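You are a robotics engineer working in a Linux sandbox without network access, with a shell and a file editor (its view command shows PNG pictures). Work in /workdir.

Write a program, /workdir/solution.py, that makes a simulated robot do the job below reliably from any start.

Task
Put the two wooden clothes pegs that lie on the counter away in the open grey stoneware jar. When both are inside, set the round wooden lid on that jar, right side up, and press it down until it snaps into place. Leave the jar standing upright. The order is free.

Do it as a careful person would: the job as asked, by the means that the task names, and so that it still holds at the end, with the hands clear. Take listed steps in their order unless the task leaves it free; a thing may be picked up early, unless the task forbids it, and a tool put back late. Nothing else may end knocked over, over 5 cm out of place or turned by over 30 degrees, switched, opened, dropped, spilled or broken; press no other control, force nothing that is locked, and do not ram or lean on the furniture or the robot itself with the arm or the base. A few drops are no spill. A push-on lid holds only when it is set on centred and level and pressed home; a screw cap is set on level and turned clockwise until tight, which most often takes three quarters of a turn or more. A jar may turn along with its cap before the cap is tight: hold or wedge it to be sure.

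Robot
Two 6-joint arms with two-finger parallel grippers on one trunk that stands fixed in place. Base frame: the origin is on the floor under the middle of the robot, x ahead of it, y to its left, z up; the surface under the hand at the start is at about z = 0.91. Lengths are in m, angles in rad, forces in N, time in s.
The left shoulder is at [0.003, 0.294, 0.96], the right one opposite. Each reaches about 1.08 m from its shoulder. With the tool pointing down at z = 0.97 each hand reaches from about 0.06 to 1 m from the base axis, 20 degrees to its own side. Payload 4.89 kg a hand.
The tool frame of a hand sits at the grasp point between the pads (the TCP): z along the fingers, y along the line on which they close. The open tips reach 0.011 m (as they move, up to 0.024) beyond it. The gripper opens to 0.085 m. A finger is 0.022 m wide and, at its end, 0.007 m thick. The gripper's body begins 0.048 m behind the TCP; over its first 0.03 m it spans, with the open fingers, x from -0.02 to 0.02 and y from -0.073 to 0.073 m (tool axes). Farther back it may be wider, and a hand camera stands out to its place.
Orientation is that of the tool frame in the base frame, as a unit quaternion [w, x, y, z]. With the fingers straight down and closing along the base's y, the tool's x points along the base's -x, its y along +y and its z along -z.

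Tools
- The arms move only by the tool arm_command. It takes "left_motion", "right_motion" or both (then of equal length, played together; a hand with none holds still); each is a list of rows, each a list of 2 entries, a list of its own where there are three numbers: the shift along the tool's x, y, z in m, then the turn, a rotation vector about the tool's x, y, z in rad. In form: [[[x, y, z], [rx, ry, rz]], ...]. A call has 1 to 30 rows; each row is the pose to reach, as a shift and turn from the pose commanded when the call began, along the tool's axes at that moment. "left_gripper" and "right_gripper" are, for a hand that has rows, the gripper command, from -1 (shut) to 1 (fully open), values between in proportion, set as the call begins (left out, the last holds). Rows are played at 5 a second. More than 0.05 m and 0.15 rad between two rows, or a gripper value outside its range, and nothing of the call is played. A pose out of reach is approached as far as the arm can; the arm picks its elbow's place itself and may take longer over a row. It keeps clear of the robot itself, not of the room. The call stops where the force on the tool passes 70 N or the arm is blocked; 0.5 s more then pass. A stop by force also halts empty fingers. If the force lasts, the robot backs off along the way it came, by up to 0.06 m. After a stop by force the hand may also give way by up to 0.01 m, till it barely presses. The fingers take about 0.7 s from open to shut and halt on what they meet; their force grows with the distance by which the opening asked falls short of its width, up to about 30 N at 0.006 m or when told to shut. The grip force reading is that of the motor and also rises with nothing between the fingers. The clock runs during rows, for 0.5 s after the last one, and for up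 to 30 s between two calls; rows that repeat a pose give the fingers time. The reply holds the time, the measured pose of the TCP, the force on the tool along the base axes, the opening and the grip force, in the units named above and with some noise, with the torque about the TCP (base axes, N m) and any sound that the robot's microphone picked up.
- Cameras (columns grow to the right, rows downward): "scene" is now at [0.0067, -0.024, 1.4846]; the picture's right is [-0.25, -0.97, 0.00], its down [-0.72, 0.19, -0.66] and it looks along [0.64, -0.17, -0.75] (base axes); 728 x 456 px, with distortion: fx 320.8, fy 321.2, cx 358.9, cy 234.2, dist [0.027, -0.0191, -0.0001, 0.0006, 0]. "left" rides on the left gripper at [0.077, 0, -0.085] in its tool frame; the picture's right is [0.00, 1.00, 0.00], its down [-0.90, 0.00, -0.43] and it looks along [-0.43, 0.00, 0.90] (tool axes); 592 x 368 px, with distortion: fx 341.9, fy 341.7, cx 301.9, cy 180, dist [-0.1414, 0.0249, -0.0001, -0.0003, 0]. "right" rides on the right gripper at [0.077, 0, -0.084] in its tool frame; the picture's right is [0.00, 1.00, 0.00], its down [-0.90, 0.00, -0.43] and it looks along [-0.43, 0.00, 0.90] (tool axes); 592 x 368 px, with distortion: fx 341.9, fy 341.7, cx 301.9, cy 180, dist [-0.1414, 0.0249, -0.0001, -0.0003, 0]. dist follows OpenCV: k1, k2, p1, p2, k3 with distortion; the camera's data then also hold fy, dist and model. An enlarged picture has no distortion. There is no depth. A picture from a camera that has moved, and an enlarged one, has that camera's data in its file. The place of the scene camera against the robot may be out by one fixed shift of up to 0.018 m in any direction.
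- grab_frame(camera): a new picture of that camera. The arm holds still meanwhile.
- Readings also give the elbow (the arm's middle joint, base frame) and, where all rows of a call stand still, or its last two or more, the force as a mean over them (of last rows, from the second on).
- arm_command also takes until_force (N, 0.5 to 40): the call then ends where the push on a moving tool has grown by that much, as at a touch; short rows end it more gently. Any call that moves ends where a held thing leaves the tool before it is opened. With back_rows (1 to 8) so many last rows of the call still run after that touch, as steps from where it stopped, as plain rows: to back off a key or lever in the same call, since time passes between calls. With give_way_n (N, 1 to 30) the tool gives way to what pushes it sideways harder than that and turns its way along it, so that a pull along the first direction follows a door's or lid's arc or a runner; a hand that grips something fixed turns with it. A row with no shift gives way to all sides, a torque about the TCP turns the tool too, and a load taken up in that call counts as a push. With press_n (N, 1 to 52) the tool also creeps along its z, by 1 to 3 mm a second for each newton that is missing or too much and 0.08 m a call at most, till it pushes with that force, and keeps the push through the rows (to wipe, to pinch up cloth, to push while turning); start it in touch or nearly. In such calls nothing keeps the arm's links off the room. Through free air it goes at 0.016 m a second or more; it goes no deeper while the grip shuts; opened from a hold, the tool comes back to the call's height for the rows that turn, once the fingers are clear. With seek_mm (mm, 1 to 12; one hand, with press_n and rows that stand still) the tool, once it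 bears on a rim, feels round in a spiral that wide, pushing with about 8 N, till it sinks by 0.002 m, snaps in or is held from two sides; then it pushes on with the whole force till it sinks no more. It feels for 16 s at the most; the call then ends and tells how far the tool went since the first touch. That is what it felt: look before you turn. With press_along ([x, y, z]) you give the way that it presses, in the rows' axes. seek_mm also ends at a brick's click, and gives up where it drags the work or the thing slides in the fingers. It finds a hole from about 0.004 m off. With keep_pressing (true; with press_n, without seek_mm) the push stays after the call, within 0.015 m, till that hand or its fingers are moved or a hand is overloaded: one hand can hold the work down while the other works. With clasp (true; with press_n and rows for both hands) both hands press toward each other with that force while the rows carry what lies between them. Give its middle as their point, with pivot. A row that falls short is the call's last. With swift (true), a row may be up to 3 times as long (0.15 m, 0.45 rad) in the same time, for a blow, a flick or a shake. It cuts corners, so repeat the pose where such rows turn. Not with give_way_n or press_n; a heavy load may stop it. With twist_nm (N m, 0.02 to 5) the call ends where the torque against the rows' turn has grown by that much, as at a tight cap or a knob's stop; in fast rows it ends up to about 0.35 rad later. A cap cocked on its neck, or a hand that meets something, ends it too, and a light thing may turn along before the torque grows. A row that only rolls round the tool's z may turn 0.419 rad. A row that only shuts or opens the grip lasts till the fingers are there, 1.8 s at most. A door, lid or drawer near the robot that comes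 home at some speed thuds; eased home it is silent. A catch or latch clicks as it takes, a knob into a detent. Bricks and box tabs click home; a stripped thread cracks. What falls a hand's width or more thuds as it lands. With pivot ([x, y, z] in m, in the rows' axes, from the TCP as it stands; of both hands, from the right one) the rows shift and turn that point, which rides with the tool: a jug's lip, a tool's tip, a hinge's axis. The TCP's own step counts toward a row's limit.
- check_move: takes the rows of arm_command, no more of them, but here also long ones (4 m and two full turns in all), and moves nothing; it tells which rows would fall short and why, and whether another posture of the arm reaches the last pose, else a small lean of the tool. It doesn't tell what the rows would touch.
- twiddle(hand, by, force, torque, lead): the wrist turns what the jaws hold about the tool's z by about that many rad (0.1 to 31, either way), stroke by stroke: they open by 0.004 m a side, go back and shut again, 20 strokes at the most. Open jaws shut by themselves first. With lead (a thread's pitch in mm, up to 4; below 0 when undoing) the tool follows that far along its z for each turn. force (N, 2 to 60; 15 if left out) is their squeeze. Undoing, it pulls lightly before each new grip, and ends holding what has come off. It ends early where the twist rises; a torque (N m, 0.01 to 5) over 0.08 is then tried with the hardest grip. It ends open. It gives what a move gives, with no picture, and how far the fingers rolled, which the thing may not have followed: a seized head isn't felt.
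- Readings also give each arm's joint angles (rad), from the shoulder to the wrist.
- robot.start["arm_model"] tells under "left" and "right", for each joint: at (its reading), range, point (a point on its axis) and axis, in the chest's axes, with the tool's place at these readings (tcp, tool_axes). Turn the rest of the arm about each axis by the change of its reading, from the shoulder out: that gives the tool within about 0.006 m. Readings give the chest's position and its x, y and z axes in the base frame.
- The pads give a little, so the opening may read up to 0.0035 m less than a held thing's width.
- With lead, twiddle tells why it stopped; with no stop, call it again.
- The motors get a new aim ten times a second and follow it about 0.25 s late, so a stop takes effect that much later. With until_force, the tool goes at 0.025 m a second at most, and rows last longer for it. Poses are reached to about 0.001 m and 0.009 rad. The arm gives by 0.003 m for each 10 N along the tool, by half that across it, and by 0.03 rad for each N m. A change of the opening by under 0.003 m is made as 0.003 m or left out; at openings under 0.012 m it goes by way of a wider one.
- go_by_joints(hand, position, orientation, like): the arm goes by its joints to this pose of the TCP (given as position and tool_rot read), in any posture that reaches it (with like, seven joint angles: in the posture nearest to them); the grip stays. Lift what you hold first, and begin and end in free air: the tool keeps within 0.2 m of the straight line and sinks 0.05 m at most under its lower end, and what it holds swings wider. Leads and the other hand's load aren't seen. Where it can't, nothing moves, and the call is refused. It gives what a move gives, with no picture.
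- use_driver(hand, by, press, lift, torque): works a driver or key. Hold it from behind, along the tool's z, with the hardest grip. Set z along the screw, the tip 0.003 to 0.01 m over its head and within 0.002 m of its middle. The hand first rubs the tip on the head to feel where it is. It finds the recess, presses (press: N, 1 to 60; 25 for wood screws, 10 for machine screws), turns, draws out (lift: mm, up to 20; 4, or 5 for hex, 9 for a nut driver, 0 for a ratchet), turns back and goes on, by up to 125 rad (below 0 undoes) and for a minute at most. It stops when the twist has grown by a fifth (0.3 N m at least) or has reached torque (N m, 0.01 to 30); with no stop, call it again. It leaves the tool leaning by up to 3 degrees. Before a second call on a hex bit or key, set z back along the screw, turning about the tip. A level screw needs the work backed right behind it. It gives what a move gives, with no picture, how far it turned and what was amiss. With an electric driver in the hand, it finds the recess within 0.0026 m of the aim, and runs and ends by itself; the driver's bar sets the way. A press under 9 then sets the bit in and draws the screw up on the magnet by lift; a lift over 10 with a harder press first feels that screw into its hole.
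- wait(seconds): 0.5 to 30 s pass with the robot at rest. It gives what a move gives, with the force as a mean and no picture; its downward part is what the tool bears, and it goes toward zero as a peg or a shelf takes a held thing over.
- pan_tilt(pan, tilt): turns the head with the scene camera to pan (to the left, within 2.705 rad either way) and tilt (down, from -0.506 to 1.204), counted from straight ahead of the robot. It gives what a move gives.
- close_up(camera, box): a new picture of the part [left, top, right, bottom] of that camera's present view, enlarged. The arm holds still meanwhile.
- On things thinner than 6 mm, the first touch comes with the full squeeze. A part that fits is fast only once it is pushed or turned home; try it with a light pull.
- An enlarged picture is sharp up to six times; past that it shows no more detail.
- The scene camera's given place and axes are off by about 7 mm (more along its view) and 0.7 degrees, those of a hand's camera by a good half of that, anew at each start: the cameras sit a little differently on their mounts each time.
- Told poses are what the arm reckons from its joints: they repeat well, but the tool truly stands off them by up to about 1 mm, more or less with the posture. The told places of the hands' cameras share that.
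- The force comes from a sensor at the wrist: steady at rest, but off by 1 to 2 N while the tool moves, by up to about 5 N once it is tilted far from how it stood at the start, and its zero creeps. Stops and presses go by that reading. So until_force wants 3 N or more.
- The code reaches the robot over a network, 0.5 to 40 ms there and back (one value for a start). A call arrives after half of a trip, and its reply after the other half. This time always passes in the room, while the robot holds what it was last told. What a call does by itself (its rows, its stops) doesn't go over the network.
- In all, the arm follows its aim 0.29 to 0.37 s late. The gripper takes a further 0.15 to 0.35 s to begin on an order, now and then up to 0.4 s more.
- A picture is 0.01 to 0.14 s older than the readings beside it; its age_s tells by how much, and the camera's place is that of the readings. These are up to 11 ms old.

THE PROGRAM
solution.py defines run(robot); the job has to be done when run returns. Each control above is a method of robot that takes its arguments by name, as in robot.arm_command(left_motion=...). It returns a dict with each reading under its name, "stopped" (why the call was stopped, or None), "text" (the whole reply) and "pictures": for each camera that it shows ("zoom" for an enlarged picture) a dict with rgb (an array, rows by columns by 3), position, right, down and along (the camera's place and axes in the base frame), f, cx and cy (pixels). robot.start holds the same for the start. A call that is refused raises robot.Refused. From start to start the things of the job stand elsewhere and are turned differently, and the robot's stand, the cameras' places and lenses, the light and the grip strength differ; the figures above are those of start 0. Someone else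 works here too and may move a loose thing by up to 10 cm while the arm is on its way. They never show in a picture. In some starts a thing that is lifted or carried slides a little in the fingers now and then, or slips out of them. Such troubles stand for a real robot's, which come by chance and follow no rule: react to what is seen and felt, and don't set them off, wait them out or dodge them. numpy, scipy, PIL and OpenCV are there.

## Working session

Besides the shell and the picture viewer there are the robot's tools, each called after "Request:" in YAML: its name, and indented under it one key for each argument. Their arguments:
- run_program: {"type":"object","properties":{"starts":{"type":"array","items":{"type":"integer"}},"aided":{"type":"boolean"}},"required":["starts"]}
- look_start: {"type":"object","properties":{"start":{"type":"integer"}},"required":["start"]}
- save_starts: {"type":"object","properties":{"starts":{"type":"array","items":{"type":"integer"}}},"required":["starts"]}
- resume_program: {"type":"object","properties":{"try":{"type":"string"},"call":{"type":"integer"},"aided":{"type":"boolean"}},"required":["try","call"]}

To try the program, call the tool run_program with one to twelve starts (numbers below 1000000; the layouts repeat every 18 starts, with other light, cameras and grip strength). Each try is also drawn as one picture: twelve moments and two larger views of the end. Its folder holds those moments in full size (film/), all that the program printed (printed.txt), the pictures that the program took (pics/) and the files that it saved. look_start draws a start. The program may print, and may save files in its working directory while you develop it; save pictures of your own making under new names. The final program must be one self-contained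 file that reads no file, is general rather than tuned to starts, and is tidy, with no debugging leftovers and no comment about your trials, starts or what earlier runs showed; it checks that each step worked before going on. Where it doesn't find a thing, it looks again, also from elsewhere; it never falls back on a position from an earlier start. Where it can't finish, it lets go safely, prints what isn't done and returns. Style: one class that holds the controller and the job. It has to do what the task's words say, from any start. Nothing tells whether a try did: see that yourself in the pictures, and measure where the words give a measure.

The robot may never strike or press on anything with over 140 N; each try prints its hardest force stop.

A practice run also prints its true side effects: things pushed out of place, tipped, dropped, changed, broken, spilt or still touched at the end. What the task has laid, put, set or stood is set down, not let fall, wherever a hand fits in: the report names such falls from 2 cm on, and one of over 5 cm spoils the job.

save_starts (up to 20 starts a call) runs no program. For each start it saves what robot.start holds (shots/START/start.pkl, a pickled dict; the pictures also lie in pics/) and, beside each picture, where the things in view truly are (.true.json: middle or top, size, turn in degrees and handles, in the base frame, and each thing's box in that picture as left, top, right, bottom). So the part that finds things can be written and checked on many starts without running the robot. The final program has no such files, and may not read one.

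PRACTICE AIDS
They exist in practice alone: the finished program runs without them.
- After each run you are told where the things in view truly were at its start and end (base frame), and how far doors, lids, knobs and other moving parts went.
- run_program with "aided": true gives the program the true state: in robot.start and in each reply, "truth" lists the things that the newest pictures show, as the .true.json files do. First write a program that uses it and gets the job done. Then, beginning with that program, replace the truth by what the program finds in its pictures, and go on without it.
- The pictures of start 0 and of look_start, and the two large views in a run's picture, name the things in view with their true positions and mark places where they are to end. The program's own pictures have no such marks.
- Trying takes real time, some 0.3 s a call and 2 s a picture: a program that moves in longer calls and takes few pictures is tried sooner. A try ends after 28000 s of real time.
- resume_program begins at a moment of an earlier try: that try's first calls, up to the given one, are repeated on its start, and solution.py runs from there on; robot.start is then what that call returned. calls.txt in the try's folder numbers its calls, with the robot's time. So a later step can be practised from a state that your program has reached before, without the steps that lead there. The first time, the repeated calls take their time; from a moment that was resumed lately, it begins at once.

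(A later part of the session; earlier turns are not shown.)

```bash
cd /workdir && wc -l src/*.py && ls runs | tail -20 && cat runs/028_start2004/log.txt | head -150
```

```text
   70 src/0head.py
  149 src/1motion.py
  129 src/2plan.py
  294 src/3vision.py
  206 src/4pegs.py
  298 src/5lid.py
 1146 total
023_start1008
023_start1009
023_start1010
023_start1011
024_start1009
025_start1009
026_start1005
027_start1001
028_start2002
028_start2003
028_start2004
028_start2005
028_start2006
028_start2007
028_start2008
028_start2009
028_start2010
028_start2011
028_start2012
028_start2013
[10 9s] see_jar -> (array([ 0.5616, -0.0185,  1.032 ]), 0.05429993495588655)
[14 13s] see_jar -> (array([ 0.5599, -0.0209,  1.032 ]), 0.054394855287741246)
[19 21s] see_jar -> (array([ 0.5592, -0.0168,  1.032 ]), 0.054503508416335354)
[19 21s]   # calibration right [ 0.5595 -0.0188  0.0034 -0.0003 -0.0036] 3 0.0004
[19 21s] find_jar right -> None jar [ 0.5595 -0.0188  1.032 ] lid None TRUE peg [0.36, -0.109, 0.915] y-60 t0 | peg [0.257, -0.216, 0.915] y-114 t0 | jar [0.558, -0.018, 0.971] y31 t0 | lid [0.46, 0.15, 0.924] y-90 t0
[22 24s] glance -> True
[26 29s]   # peg fit [ 0.9008  2.9186  0.363  -0.107   2.0953]
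[26 29s]   # peg fit [ 0.6384  2.4717  0.2583 -0.2592  1.5522]
[26 29s] find_peg -> (array([ 0.363, -0.107,  0.91 ]), 2.0953266446942544) jar [ 0.5595 -0.0188  1.032 ] lid [0.457  0.145  0.9375] TRUE peg [0.36, -0.109, 0.915] y-60 t0 | peg [0.257, -0.216, 0.915] y-114 t0 | jar [0.558, -0.018, 0.971] y31 t0 | lid [0.46, 0.15, 0.924] y-90 t0
[27 29s] choose_grasp -> ('right', (-0.023, 0.0, 0.8726646259971648, 0.034))
[32 38s] glance -> False
[34 39s]   # peg fit [ 0.91    3.055   0.3636 -0.1081  2.0928]
[34 39s]   # peg fit [ 0.7859  0.512   0.4056 -0.0974  2.1749]
[34 39s]   # peg fit [ 0.7665  2.4524  0.2576 -0.2174  1.2017]
[37 45s]   # peg fit [ 0.9304  3.4261  0.3634 -0.1083  2.0923]
[37 45s]   # peg fit [ 0.6158  2.3463  0.2602 -0.2192  1.1445]
[40 51s] take_peg right -> True jar [ 0.5595 -0.0188  1.032 ] lid [0.457  0.145  0.9375] TRUE peg [0.36, -0.109, 0.933] y-60 t0 | peg [0.257, -0.216, 0.915] y-114 t0 | jar [0.558, -0.018, 0.971] y31 t0 | lid [0.46, 0.15, 0.924] y-90 t0
[42 52s] carry_peg_low right -> True
[42 52s] bring_peg_to_jar right -> True jar [ 0.5595 -0.0188  1.032 ] lid [0.457  0.145  0.9375] TRUE peg [0.41, -0.072, 0.933] y-59 t0 | peg [0.257, -0.216, 0.915] y-114 t0 | jar [0.558, -0.018, 0.971] y31 t0 | lid [0.46, 0.15, 0.924] y-90 t0
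[46 56s] see_jar -> (array([ 0.5594, -0.0189,  1.032 ]), 0.055180994064763546)
[50 66s] hang_peg_into_jar right -> True jar [ 0.5594 -0.0189  1.032 ] lid [0.457  0.145  0.9375] TRUE peg [0.561, -0.03, 0.919] y-61 t0 | peg [0.257, -0.216, 0.915] y-114 t0 | jar [0.558, -0.018, 0.971] y31 t0 | lid [0.46, 0.15, 0.924] y-90 t0
[50 66s] set_peg_down right -> None jar [ 0.5594 -0.0189  1.032 ] lid [0.457  0.145  0.9375] TRUE peg [0.561, -0.03, 0.919] y-61 t0 | peg [0.257, -0.216, 0.915] y-114 t0 | jar [0.558, -0.018, 0.971] y31 t0 | lid [0.46, 0.15, 0.924] y-90 t0
[56 72s] see_jar -> (array([ 0.5593, -0.0188,  1.032 ]), 0.05545917780546709)
[56 72s] count_stowed -> 1.0062
[56 72s] find_jar right -> None jar [ 0.5593 -0.0188  1.032 ] lid [0.457  0.145  0.9375] TRUE peg [0.561, -0.03, 0.919] y-61 t0 | peg [0.257, -0.216, 0.915] y-114 t0 | jar [0.558, -0.018, 0.971] y31 t0 | lid [0.46, 0.15, 0.924] y-90 t0
[56 72s]   # wood in jar True 0.0000 1.0062
[59 74s] glance -> False
[63 79s]   # peg fit [ 0.8899  2.592   0.2607 -0.2165  1.1484]
[63 79s] find_peg -> (array([ 0.2607, -0.2165,  0.91  ]), 1.148405366857248) jar [ 0.5593 -0.0188  1.032 ] lid [0.457  0.145  0.9375] TRUE peg [0.561, -0.03, 0.919] y-61 t0 | peg [0.257, -0.216, 0.915] y-114 t0 | jar [0.558, -0.018, 0.971] y31 t0 | lid [0.46, 0.15, 0.924] y-90 t0
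[66 82s] choose_grasp -> None
[67 82s] choose_grasp -> ('right', (0.0, 0, 0.0, 0.034))
[71 87s] glance -> False
[73 88s]   # peg fit [ 0.8811  2.4567  0.2611 -0.2168  1.1527]
[73 88s]   # peg fit [ 0.4774  1.1142  0.2281 -0.1984  1.4761]
[76 94s]   # peg fit [ 0.9025  2.4536  0.2602 -0.2172  1.1517]
[76 94s]   # peg fit [ 0.5497  1.0264  0.2385 -0.1808  1.5579]
[79 100s] take_peg right -> True jar [ 0.5593 -0.0188  1.032 ] lid [0.457  0.145  0.9375] TRUE peg [0.561, -0.03, 0.919] y-61 t0 | peg [0.257, -0.216, 0.933] y-114 t0 | jar [0.558, -0.018, 0.971] y31 t0 | lid [0.46, 0.15, 0.924] y-90 t0
[81 102s] carry_peg_low right -> True
[83 105s] set_peg_down right -> None jar [ 0.5593 -0.0188  1.032 ] lid [0.457  0.145  0.9375] TRUE peg [0.561, -0.03, 0.919] y-61 t0 | peg [0.457, -0.162, 0.915] y-50 t0 | jar [0.558, -0.018, 0.971] y31 t0 | lid [0.46, 0.15, 0.924] y-90 t0
[84 107s] lay_peg_handy -> None jar [ 0.5593 -0.0188  1.032 ] lid [0.457  0.145  0.9375] TRUE peg [0.561, -0.03, 0.919] y-61 t0 | peg [0.457, -0.162, 0.915] y-50 t0 | jar [0.558, -0.018, 0.971] y31 t0 | lid [0.46, 0.15, 0.924] y-90 t0
[87 109s] glance -> False
[91 113s]   # peg fit [ 0.91    2.7521  0.4603 -0.1596  2.2682]
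[91 113s] find_peg -> (array([ 0.4603, -0.1596,  0.91  ]), 2.2682444437307785) jar [ 0.5593 -0.0188  1.032 ] lid [0.457  0.145  0.9375] TRUE peg [0.561, -0.03, 0.919] y-61 t0 | peg [0.457, -0.162, 0.915] y-50 t0 | jar [0.558, -0.018, 0.971] y31 t0 | lid [0.46, 0.15, 0.924] y-90 t0
[92 113s] choose_grasp -> ('right', (-0.023, 0.0, 0.8726646259971648, 0.034))
[95 117s] glance -> False
[97 118s]   # peg fit [ 0.9167  2.9218  0.4606 -0.1607  2.267 ]
[97 118s]   # peg fit [ 0.7551  0.3932  0.5113 -0.1535  2.3644]
[100 124s]   # peg fit [ 0.9395  3.0466  0.4606 -0.161   2.2677]
[102 128s] take_peg right -> False jar [ 0.5593 -0.0188  1.032 ] lid [0.457  0.145  0.9375] TRUE peg [0.561, -0.03, 0.919] y-61 t0 | peg [0.427, -0.084, 0.915] y-84 t0 | jar [0.558, -0.018, 0.971] y31 t0 | lid [0.46, 0.15, 0.924] y-90 t0
[102 128s] set_peg_down right -> None jar [ 0.5593 -0.0188  1.032 ] lid [0.457  0.145  0.9375] TRUE peg [0.561, -0.03, 0.919] y-61 t0 | peg [0.427, -0.084, 0.915] y-84 t0 | jar [0.558, -0.018, 0.971] y31 t0 | lid [0.46, 0.15, 0.924] y-90 t0
[106 133s] glance -> False
[110 137s]   # peg fit [ 0.9062  3.4545  0.4315 -0.0833  1.6664]
[110 137s] find_peg -> (array([ 0.4315, -0.0833,  0.91  ]), 1.6664051195873677) jar [ 0.5593 -0.0188  1.032 ] lid [0.457  0.145  0.9375] TRUE peg [0.561, -0.03, 0.919] y-61 t0 | peg [0.427, -0.084, 0.915] y-84 t0 | jar [0.558, -0.018, 0.971] y31 t0 | lid [0.46, 0.15, 0.924] y-90 t0
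[111 137s] choose_grasp -> ('right', (-0.023, 0.0, 0.8726646259971648, 0.034))
[115 142s] glance -> False
[117 142s]   # peg fit [ 0.9076  3.7484  0.4309 -0.0842  1.6651]
[120 149s]   # peg fit [ 0.9359  4.0985  0.4308 -0.0841  1.6647]
[123 154s] take_peg right -> True jar [ 0.5593 -0.0188  1.032 ] lid [0.457  0.145  0.9375] TRUE peg [0.561, -0.03, 0.919] y-61 t0 | peg [0.427, -0.084, 0.933] y-84 t0 | jar [0.558, -0.018, 0.971] y31 t0 | lid [0.46, 0.15, 0.924] y-90 t0
[123 154s] bring_peg_to_jar right -> True jar [ 0.5593 -0.0188  1.032 ] lid [0.457  0.145  0.9375] TRUE peg [0.561, -0.03, 0.919] y-61 t0 | peg [0.427, -0.084, 0.933] y-84 t0 | jar [0.558, -0.018, 0.971] y31 t0 | lid [0.46, 0.15, 0.924] y-90 t0
[125 156s]    ! stopped in row 5 (right hand): the held thing left the tool; the commanded   0.0851 0.0000
[125 156s] hang_peg_into_jar right -> False jar [ 0.5593 -0.0188  1.032 ] lid [0.457  0.145  0.9375] TRUE peg [0.561, -0.03, 0.919] y-61 t0 | peg [0.613, -0.179, 0.921] y178 t8 | jar [0.558, -0.018, 0.971] y31 t0 | lid [0.46, 0.15, 0.924] y-90 t0
[125 156s] set_peg_down right -> None jar [ 0.5593 -0.0188  1.032 ] lid [0.457  0.145  0.9375] TRUE peg [0.561, -0.03, 0.919] y-61 t0 | peg [0.613, -0.179, 0.921] y178 t8 | jar [0.558, -0.018, 0.971] y31 t0 | lid [0.46, 0.15, 0.924] y-90 t0
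[131 161s] see_jar -> (array([ 0.5594, -0.0187,  1.032 ]), 0.05546038928368141)
[131 161s] count_stowed -> 0.9987
[131 161s] find_jar right -> None jar [ 0.5594 -0.0187  1.032 ] lid [0.457  0.145  0.9375] TRUE peg [0.561, -0.03, 0.919] y-61 t0 | peg [0.626, -0.176, 0.915] y176 t0 | jar [0.558, -0.018, 0.971] y31 t0 | lid [0.46, 0.15, 0.924] y-90 t0
[131 161s]   # wood in jar False 1.0062 0.9987
[134 164s] glance -> False
[138 168s]   # peg fit [0.408  1.7018 0.4692 0.0969 3.5259]
[138 168s]   # peg fit [0.3949 1.6617 0.4743 0.2015 2.6763]
[138 168s]   # peg fit [0.4065 2.2894 0.4275 0.1918 3.6173]
[138 168s]   # peg fit [0.39   1.3625 0.4084 0.1544 1.6131]
[142 171s]   # peg fit [0.4043 1.5503 0.4993 0.1823 5.4848]
[142 171s]   # peg fit [0.4256 1.9812 0.4665 0.0988 3.5055]
[142 171s]   # peg fit [0.3889 1.9204 0.4727 0.2017 2.6653]
[142 171s]   # peg fit [0.3917 1.7945 0.5098 0.1506 4.8543]
[151 181s]   # peg fit [0.4    2.0972 0.469  0.2076 2.7445]
[151 181s]   # peg fit [0.4059 1.6546 0.5044 0.1791 5.3155]
[151 181s]   # peg fit [0.4216 1.1623 0.4918 0.1169 0.6257]
[151 181s]   # peg fit [0.4226 1.1575 0.4926 0.1176 0.6337]
[155 186s]   # peg fit [0.6344 0.9542 0.8001 0.0934 2.6639]
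[155 186s]   # peg fit [ 0.6402  1.2457  0.9428 -0.0368  5.6945]
[155 186s]   # peg fit [0.5455 0.6123 0.8948 0.0275 1.5627]
[155 186s]   # peg fit [0.5057 1.0323 0.7148 0.2182 0.6755]
[164 197s]   # peg fit [ 0.943   2.5292  0.6265 -0.1804 -0.0628]
[164 197s]   # peg fit [ 0.5416  1.4764  0.7016 -0.1358  3.6831]
[164 197s] find_peg -> (array([ 0.6265, -0.1804,  0.91  ]), -0.06276934543336266) jar [ 0.5594 -0.0187  1.032 ] lid [0.457  0.145  0.9375] TRUE peg [0.626, -0.176, 0.915] y176 t0 | jar [0.558, -0.018, 0.971] y31 t0 | lid [0.46, 0.15, 0.924] y-90 t0
[165 197s] choose_grasp -> ('right', (-0.023, 0.0, 0.8726646259971648, 0.034))
[170 209s] glance -> False
[172 210s]   # peg fit [ 0.9429  2.0911  0.6248 -0.1805 -0.0657]
[175 217s]   # peg fit [ 0.9729  1.8101  0.625  -0.1799 -0.0675]
[178 222s] take_peg right -> True jar [ 0.5594 -0.0187  1.032 ] lid [0.457  0.145  0.9375] TRUE peg [0.626, -0.176, 0.933] y175 t1 | jar [0.558, -0.018, 0.971] y31 t0 | lid [0.46, 0.15, 0.924] y-90 t0
[181 229s]    ! stopped in row 8 (right hand): the held thing left the tool; the commanded   0.0851 0.0000
[181 229s] carry_peg_low right -> False
[181 229s] bring_peg_to_jar right -> False jar [ 0.5594 -0.0187  1.032 ] lid [0.457  0.145  0.9375] TRUE peg [0.444, -0.161, 0.915] y-1 t0 | jar [0.623, 0.0, 0.971] y65 t0 | lid [0.46, 0.15, 0.924] y-90 t0
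[181 229s] set_peg_down right -> None jar [ 0.5594 -0.0187  1.032 ] lid [0.457  0.145  0.9375] TRUE peg [0.444, -0.161, 0.915] y-1 t0 | jar [0.623, 0.0, 0.971] y65 t0 | lid [0.46, 0.15, 0.924] y-90 t0
[186 235s] glance -> True
[190 240s]   # peg fit [ 0.9227  2.6869  0.4439 -0.1577  3.1299]
[190 240s] find_peg -> (array([ 0.4439, -0.1577,  0.91  ]), 3.129944864117846) jar [0.6234 0.0013 1.032 ] lid [0.457  0.145  0.9375] TRUE peg [0.444, -0.161, 0.915] y-1 t0 | jar [0.623, 0.0, 0.971] y65 t0 | lid [0.46, 0.15, 0.924] y-90 t0
[191 240s] choose_grasp -> ('right', (-0.023, 0.0, 0.7330382858376184, 0.034))
[195 244s] glance -> False
[197 244s]   # peg fit [ 0.9164  2.7292  0.445  -0.1578  3.1273]
[200 251s]   # peg fit [ 0.9555  3.0329  0.4449 -0.1581  3.1298]
[203 256s] take_peg right -> True jar [0.6234 0.0013 1.032 ] lid [0.457  0.145  0.9375] TRUE peg [0.444, -0.161, 0.933] y-1 t0 | jar [0.623, 0.0, 0.971] y65 t0 | lid [0.46, 0.15, 0.924] y-90 t0
[205 258s] carry_peg_low right -> True
[205 258s] bring_peg_to_jar right -> True jar [0.6234 0.0013 1.032 ] lid [0.457  0.145  0.9375] TRUE peg [0.52, -0.118, 0.934] y-59 t1 | jar [0.623, 0.0, 0.971] y65 t0 | lid [0.46, 0.15, 0.924] y-90 t0
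[209 262s] see_jar -> (array([0.6242, 0.0002, 1.032 ]), 0.055295359416306894)
[213 272s] hang_peg_into_jar right -> True jar [0.6242 0.0002 1.032 ] lid [0.457  0.145  0.9375] TRUE peg [0.632, -0.008, 0.919] y-29 t0 | peg [0.605, -0.015, 0.919] y-50 t180 | jar [0.623, 0.0, 0.971] y65 t0 | lid [0.46, 0.15, 0.924] y-90 t0
[213 272s] set_peg_down right -> None jar [0.6242 0.0002 1.032 ] lid [0.457  0.145  0.9375] TRUE peg [0.632, -0.008, 0.919] y-29 t0 | peg [0.605, -0.015, 0.919] y-50 t180 | jar [0.623, 0.0, 0.971] y65 t0 | lid [0.46, 0.15, 0.924] y-90 t0
[219 278s] see_jar -> (array([ 0.624 , -0.0005,  1.032 ]), 0.05553889540844993)
[219 278s] count_stowed -> 1.8562
[219 278s] find_jar right -> None jar [ 0.624  -0.0005  1.032 ] lid [0.457  0.145  0.9375] TRUE peg [0.632, -0.008, 0.919] y-29 t0 | peg [0.605, -0.015, 0.919] y-50 t180 | jar [0.623, 0.0, 0.971] y65 t0 | lid [0.46, 0.15, 0.924] y-90 t0
[219 278s]   # wood in jar True 1.0062 1.8562
[225 285s] see_jar -> (array([ 0.6199, -0.0015,  1.032 ]), 0.055629674913270415)
[230 293s] see_jar -> (array([ 0.6275, -0.0025,  1.032 ]), 0.055624724506282516)
[230 293s]   # calibration left [ 0.6238 -0.001  -0.0007 -0.0039  0.0003] 2 0.0000
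[230 293s] find_jar left -> None jar [ 0.6238 -0.001   1.032 ] lid [0.457  0.145  0.9375] TRUE peg [0.632, -0.008, 0.919] y-29 t0 | peg [0.605, -0.015, 0.919] y-50 t180 | jar [0.623, 0.0, 0.971] y65 t0 | lid [0.46, 0.15, 0.924] y-90 t0
[234 296s] see_lid -> [0.4609 0.1491 0.9391]
[234 296s] find_lid -> None jar [ 0.6238 -0.001   1.032 ] lid [0.4609 0.1491 0.9391] TRUE peg [0.632, -0.008, 0.919] y-29 t0 | peg [0.605, -0.015, 0.919] y-50 t180 | jar [0.623, 0.0, 0.971] y65 t0 | lid [0.46, 0.15, 0.924] y-90 t0
[240 308s] flank_lid -> 0.0000
[241 308s] glance -> False
[243 308s] see_lid -> [0.4612 0.1497 0.9399]
[246 317s] see_lid -> [0.4609 0.1497 0.9376]
[253 326s] clasp_lid -> True jar [ 0.6238 -0.001   1.032 ] lid [0.4609 0.1497 0.9375] TRUE peg [0.632, -0.008, 0.919] y-29 t0 | peg [0.605, -0.015, 0.919] y-50 t180 | jar [0.623, 0.0, 0.971] y65 t0 | lid [0.462, 0.15, 0.924] y-90 t0
[260 334s] see_jar -> (array([ 0.6264, -0.0009,  1.032 ]), 0.054902609666844446)
[261 334s] see_jar -> (array([ 0.6258, -0.0005,  1.032 ]), 0.055334209018218096)
[277 355s]   # dipped 0.0159 10.8000
[281 363s]   # levelled 0 1.0000 12.0000
[284 367s]   # sank 0.0012 0.0246 11.7000
[284 367s] set_lid_on -> True jar [ 0.6239 -0.0082  1.032 ] lid [ 0.6239 -0.0082  1.0495] TRUE peg [0.633, -0.016, 0.919] y-31 t0 | jar [0.625, -0.007, 0.971] y63 t0 | lid [0.625, -0.008, 1.037] y-91 t0
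[293 376s] see_lid -> [ 0.6251 -0.0083  1.0518]
[293 376s] find_lid -> None jar [ 0.6239 -0.0082  1.032 ] lid [ 0.6251 -0.0083  1.0518] TRUE peg [0.633, -0.016, 0.919] y-31 t0 | jar [0.625, -0.007, 0.971] y63 t0 | lid [0.624, -0.007, 1.037] y-92 t0
[299 386s]    ! stopped in row 4 (right hand): the force on the tool changed by as much as   0.0851 0.0304
[299 386s]   # touch 0.0009
[300 388s]    !  snap 0.0851 0.0318
[300 388s]   # pressed -0.0004 True
[302 391s] press_lid -> True jar [ 0.6239 -0.0082  1.032 ] lid [ 0.6251 -0.0083  1.0518] TRUE peg [0.633, -0.016, 0.919] y-31 t0 | jar [0.625, -0.007, 0.971] y63 t0 | lid [0.625, -0.007, 1.036] y-92 t0
[304 394s] cpu 22.7077
```

```bash
cd /workdir && cat src/0head.py src/1motion.py src/2plan.py
```

```text
"""Put two clothes pegs into the stoneware jar and press its wooden lid home.

A pose is [x, y, z, heading, lean]: the TCP, the level direction of the hand's camera side,
and the angle by which the fingers point from straight down toward that direction.
"""
from contextlib import suppress

import cv2
import numpy as np
from scipy.optimize import least_squares, minimize
from scipy.spatial.transform import Rotation

HANDS = ("left", "right")
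SIDE = {"left": 1.0, "right": -1.0}
OTHER = {"left": "right", "right": "left"}
UP = np.array([0.0, 0.0, 1.0])

# The things, in metres.
COUNTER = 0.91
JAR_RADIUS = 0.0555
JAR_WALL = 0.004
RIM = COUNTER + 0.122
LID_RADIUS = 0.0575
LID_HEIGHT = 0.0275
LID_PLUG = 0.010
PEG_LENGTH = 0.072
PEG_HEIGHT = 0.010
PEG_COUNT = 2

# The gripper.
FULL_OPENING = 0.085
FINGER_HALF_WIDTH = 0.011

# The way of working.
TRAVEL_HEIGHT = RIM + 0.11
HEADINGS = tuple(np.radians(range(30, 331, 30)))
REACH_MIDDLE, REACH_HALF = (0.47, 0.0), (0.29, 0.66)
PEG_OPENING = 0.034
PEG_LIFT = 0.018
NOSE_GRIPS = [(-0.023, 0.0, np.radians(lean), PEG_OPENING) for lean in (50, 42)]
CLASP_LEAN = np.radians(35)
CLASP_FORCE = 14.0
LID_CLEARANCE = 0.016
PRESS_OPENING = 0.03


class PegsIntoJar:
    """The controller and the job."""

    def __init__(self, robot):
        self.robot = robot
        self.state = robot.start
        self.aim, self.aim_axes, self.arms, self.lens = {}, {}, {}, {}
        for hand in HANDS:
            self.adopt_measured(hand)
            position, axes = self.measured(hand)
            self.arms[hand] = self.arm_geometry(hand)
            self.lens[hand] = axes.T @ (robot.start["pictures"][hand]["position"] - position)
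        self.lens_error = {}
        self.scene_error = np.zeros(3)
        self.jar = None
        self.lid = None
        self.pegs = []
        self.carried = {hand: [] for hand in HANDS}
        self.clutter_from = np.inf
        self.stowed = 0
        self.wood_in_jar = self.wood_counted = 0.0
        self.idle_squeeze = 0.0
        self.snapped = False

    # ------------------------------------------------------------------ poses

    @staticmethod
    def wrap(angle):
        return (angle + np.pi) % (2 * np.pi) - np.pi

    @staticmethod
    def toward(heading):
        return np.array([np.cos(heading), np.sin(heading), 0.0])

    @staticmethod
    def apart(one, other):
        """The level distance between two points or poses."""
        return np.hypot(one[0] - other[0], one[1] - other[1])

    @staticmethod
    def shifted(pose, shift):
        return np.array([*(pose[:3] + shift), *pose[3:]])

    @staticmethod
    def raised(pose, height):
        return np.array([*pose[:2], max(pose[2], height), *pose[3:]])

    @staticmethod
    def axes(heading, lean):
        """The tool's x, y and z as columns."""
        ch, sh, cl, sl = np.cos(heading), np.sin(heading), np.cos(lean), np.sin(lean)
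        return np.array([[ch * cl, sh, ch * sl], [sh * cl, -ch, sh * sl], [sl, 0.0, -cl]])

    @staticmethod
    def tip_length(opening):
        """How far the finger tips reach beyond the TCP."""
        return np.interp(opening, [0.015, 0.043, 0.07, FULL_OPENING], [0.024, 0.022, 0.0165, 0.011])

    def pose_with(self, local, point, heading, lean):
        """The pose that brings a point given in the tool frame to a point in the base frame."""
        return np.array([*(point - self.axes(heading, lean) @ local), heading, lean])

    # ------------------------------------------------------------------ moving

    def measured(self, hand):
        w, x, y, z = self.state[hand + "_tool_rot"]
        return np.array(self.state[hand + "_position"]), Rotation.from_quat([x, y, z, w]).as_matrix()

    def opening(self, hand):
        return self.state[hand + "_grip_width"]

    def joints(self, hand):
        return np.array(self.state[hand + "_joint angles"])

    def force(self, hand):
        return np.array(self.state[hand + "_wrist_force"])

    def adopt_measured(self, hand):
        position, axes = self.measured(hand)
        heading, lean = np.arctan2(axes[0, 1], -axes[1, 1]), np.arctan2(axes[2, 0], -axes[2, 2])
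        self.aim[hand], self.aim_axes[hand] = np.array([*position, heading, lean]), axes

    def rows(self, hand, path):
        """Poses as shifts and turns from the pose last commanded; the turns run on past a half turn."""
        back, rows, last = self.aim_axes[hand].T, [], np.zeros(3)
        for pose in path:
            turn = Rotation.from_matrix(back @ self.axes(*pose[3:])).as_rotvec()
            last = turn if turn @ last > -1 else turn * (1 - 2 * np.pi / np.linalg.norm(turn))
            rows.append([(back @ (pose[:3] - self.aim[hand][:3])).tolist(), last.tolist()])
        return rows

    @staticmethod
    def row_count(start, end, step):
        change = end - start
        return max(1, int(np.ceil(max(np.linalg.norm(change[:3]) / step, np.linalg.norm(change[3:]) / 0.13))))

    def play(self, paths, opening=None, **options):
        """Play paths of equal length, one for each hand named. Gives why that was stopped, or None."""
        for first in range(0, len(next(iter(paths.values()))), 22):
            call = dict(options)
            for hand, path in paths.items():
                call[hand + "_motion"] = self.rows(hand, path[first:first + 22])
                if opening is not None:
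                    call[hand + "_gripper"] = float(np.clip(2 * opening / FULL_OPENING - 1, -1, 1))
            self.state = self.robot.arm_command(**call)
            self.snapped |= "snap" in str(self.state.get("heard"))
            stopped = self.state["stopped"]
            for hand, path in paths.items():
                end = path[first:first + 22][-1]
                self.aim[hand], self.aim_axes[hand] = np.array(end), self.axes(*end[3:])
                if np.linalg.norm(self.measured(hand)[0] - end[:3]) > 0.02:
                    stopped = stopped or "the arm fell short"
            if stopped:
                for hand in paths:
                    self.adopt_measured(hand)
                return stopped
        return None

    def move(self, goals, step=0.03, dwell=0, **options):
        """Take the hands named straight to their poses, together."""
        ends = {}
        for hand, goal in goals.items():
            ends[hand] = np.array(goal)
            ends[hand][3] = self.aim[hand][3] + self.wrap(goal[3] - self.aim[hand][3])
        count = max(self.row_count(self.aim[hand], end, step) for hand, end in ends.items())
        return self.play({hand: [*np.linspace(self.aim[hand], end, count + 1)[1:]] + [end] * dwell
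                          for hand, end in ends.items()}, **options)

    def shift(self, hands, shift, **options):
        return self.move({hand: self.shifted(self.aim[hand], shift) for hand in hands}, **options)

    def grip(self, hand, opening):
        self.carried[hand] = []
        if abs(self.opening(hand) - opening) > 0.003:
            self.play({hand: [self.aim[hand]]}, opening)

    def descend(self, goals, touch=7.0):
        """Go gently to poses near other things. Gives how far short of them a touch ended it."""
        for hand in goals:
            self.aim[hand][:3] = self.measured(hand)[0]
        self.move(goals, step=0.01, until_force=touch)
        return max(np.linalg.norm(self.aim[hand][:3] - goal[:3]) for hand, goal in goals.items())

    def rise(self, hands, height=TRAVEL_HEIGHT, step=0.03):
        """Take empty hands straight up."""
        for _ in range(3):
            goals = {hand: self.raised(self.aim[hand], height) for hand in hands if self.aim[hand][2] < height - 0.005}
            if not goals or not self.move(goals, step):
                return

    def travel(self, hand, goals, heights=(TRAVEL_HEIGHT,)):
        """Go to the first of some poses that can be reached by way of one of the heights; tells if it got there."""
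        for height in heights:
            for goal in goals:
                path = self.plan(hand, goal, height)
                if path is not None:
                    return not self.play({hand: path})
        return False

    def park(self, *hands):
        """Take hands to their own sides, out of the other's way and of the head's view."""
        for hand in hands:
            place = np.array([0.42, 0.33 * SIDE[hand], COUNTER + 0.37])
            for _ in range(5):
                if np.linalg.norm(self.aim[hand][:3] - place) < 0.02:
                    break
                self.rise([hand])
                goals = [np.array([*place, heading, 0.0]) for heading in self.turns(hand, HEADINGS[2::3])]
                if not self.travel(hand, goals):
                    self.shift([hand], (place - self.aim[hand][:3]) / 4, step=0.01, until_force=10.0)
            else:
                raise RuntimeError(f"the {hand} arm doesn't get back to its side")

    # ------------------------------------------------------------------ planning

    def arm_geometry(self, hand):
        """The arm's joints and tool in the base frame, as they stand at the start."""
        model = self.state["arm_model"][hand]
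        chest = np.array(self.state["chest axes"])
        return {"at": np.array(model["at"]), "range": np.array(model["range"]), "tool": self.measured(hand),
                "points": model["point"] @ chest + self.state["chest position"], "axes": model["axis"] @ chest}

    def forward(self, hand, joints):
        """The joints' points and axes and the tool's place and axes at these joint angles."""
        arm = self.arms[hand]
        turn, shift, points, axes = np.eye(3), np.zeros(3), [], []
        for point, axis, angle in zip(arm["points"], arm["axes"], joints - arm["at"]):
            points.append(turn @ point + shift)
            axes.append(turn @ axis)
            about = cv2.Rodrigues(axes[-1] * angle)[0]
            turn, shift = about @ turn, about @ (shift - points[-1]) + points[-1]
        return np.array(points), np.array(axes), turn @ arm["tool"][0] + shift, turn @ arm["tool"][1]

    def solve(self, hand, pose, joints):
        """Joint angles near the given ones that reach a pose without nearing their ends, or None."""
        wanted, found = self.axes(*pose[3:]), joints
        low, high = self.arms[hand]["range"].T
        low, high = np.minimum(low + 0.12, joints - 0.005), np.maximum(high - 0.12, joints + 0.005)
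        for _ in range(8):
            points, axes, tcp, tool = self.forward(hand, found)
            error = np.concatenate([pose[:3] - tcp, cv2.Rodrigues(wanted @ tool.T)[0].ravel()])
            if np.linalg.norm(error) < 0.002:
                return found if np.all((found > low) & (found < high) & (abs(found - joints) < 0.5)) else None
            jacobian = np.hstack([np.cross(axes, tcp - points), axes])
            found = found + jacobian @ np.linalg.solve(jacobian.T @ jacobian + 1e-5 * np.eye(6), error)
        return None

    def hand_balls(self, pose, opening, carried=()):
        """The gripper and what it carries as balls [x, y, z, radius]; the first four are the fingers."""
        half, tip = opening / 2, self.tip_length(opening)
        pairs = [(half + 0.005, tip - 0.011, 0.012), (half + 0.012, tip - 0.036, 0.016),
                 (0.024 + 0.85 * half, tip - 0.052, 0.017), (0.044 + 0.25 * half, -0.062, 0.021)]
        balls = np.array([[0, side * y, z, radius] for y, z, radius in pairs for side in (1, -1)]
                         + [[0, 0, -0.06, 0.025], [0, 0, -0.115, 0.044], [0.08, 0, -0.09, 0.026],
                            [-0.043, 0, -0.09, 0.02], [-0.043, 0, -0.115, 0.02], *carried])
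        balls[:, :3] = balls[:, :3] @ self.axes(*pose[3:]).T + pose[:3]
        return balls

    def arm_balls(self, hand, joints):
        """The forearm and the wrist as balls."""
        points, axes, _, _ = self.forward(hand, joints)
        elbow, first, second, flange = points[3:]
        third = flange + axes[6] * ((second - flange) @ axes[6])
        return np.array([[*point, 0.055] for point in np.linspace(elbow, first, 6)]
                        + [[*point, 0.078] for point in (first, (first + second) / 2, second, third)]
                        + [[*(third + flange) / 2, 0.05], [*flange, 0.045]])

    def posts(self):
        """The things that are in the way, as upright cylinders [x, y, top, radius]."""
        posts = [[*(middle + self.toward(heading) * along)[:2], COUNTER + PEG_HEIGHT, 0.012]
                 for middle, heading in self.pegs for along in (-0.026, 0.0, 0.026)]
        if self.jar is not None:
            posts.append([*self.jar, JAR_RADIUS])
        if self.lid is not None:
            posts.append([*self.lid, LID_RADIUS])
        return posts

    def room(self, balls, others=()):
        """The least gap between the balls and the things, the counter, what stands behind the jar and other balls."""
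        ground = COUNTER + np.clip(balls[4:, 0] - self.clutter_from, 0, 0.16)
        gaps = [(balls[4:, 2] - balls[4:, 3] - ground).min()]
        for x, y, top, radius in self.posts():
            beside = np.hypot(balls[:, 0] - x, balls[:, 1] - y) - radius
            gaps.append((np.hypot(beside.clip(0), (balls[:, 2] - top).clip(0)) - balls[:, 3]).min())
        if len(others):
            between = np.linalg.norm(balls[:, None, :3] - others[:, :3], axis=-1)
            gaps.append((between - balls[:, 3:] - others[:, 3]).min() - 0.012)
        return min(gaps)

    def follow(self, hand, corners, opening, margin):
        """The rows through some poses, or None unless they leave room, a bent elbow and a free way up at the end."""
        other, joints = OTHER[hand], self.joints(hand)
        others = np.vstack([self.hand_balls(self.aim[other], self.opening(other)),
                            self.arm_balls(other, self.joints(other))])

        def room(pose, joints):
            balls = np.vstack([self.hand_balls(pose, opening, self.carried[hand]), self.arm_balls(hand, joints)])
            return self.room(balls, others)

        path, start = [], self.aim[hand]
        margin = min(margin, room(start, joints) - 0.001)
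        for end in corners:
            if not path or abs(end - start).max() > 1e-6:
                path += [*np.linspace(start, end, self.row_count(start, end, 0.04) + 1)[1:]]
            start = end
        elbows = []
        for pose in [*path, *np.linspace(start, self.raised(start, TRAVEL_HEIGHT), 6)[1:]]:
            joints = self.solve(hand, pose, joints)
            if joints is None or room(pose, joints) < margin:
                return None
            elbows.append(joints[3])
        return path if elbows[len(path) - 1] > 0.5 and self.in_reach({hand: path}) else None

    def in_reach(self, paths):
        """Whether the robot itself finds that it can follow the paths."""
        call = {}
        for hand, path in paths.items():
            picks = np.linspace(0, len(path) - 1, min(len(path), 30)).round().astype(int)
            call[hand + "_motion"] = self.rows(hand, [path[pick] for pick in picks])
        try:
            return "fall short" not in self.robot.check_move(**call)["text"]
        except self.robot.Refused:
            return False

    def plan(self, hand, goal, height=TRAVEL_HEIGHT, opening=None, margin=0.004):
        """A path up to a height, across and down to a pose, turning either way round, or None."""
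        start = self.aim[hand]
        opening = self.opening(hand) if opening is None else opening
        if self.room(self.hand_balls(goal, opening, self.carried[hand])) < margin:
            return None
        short = self.wrap(goal[3] - start[3])
        for detour in (False, True):
            for turn in (short, short - np.copysign(2 * np.pi, short)):
                end = np.array([*goal[:3], start[3] + turn, goal[4]])
                between = [np.array([0.48, 0.12 * SIDE[hand], height + 0.03, pose[3], 0.0])
                           for pose in (start, end) if detour]
                corners = [self.raised(start, height), *between, self.raised(end, height), end]
                path = self.follow(hand, corners, opening, margin)
                if path is not None:
                    return path
        return None
```

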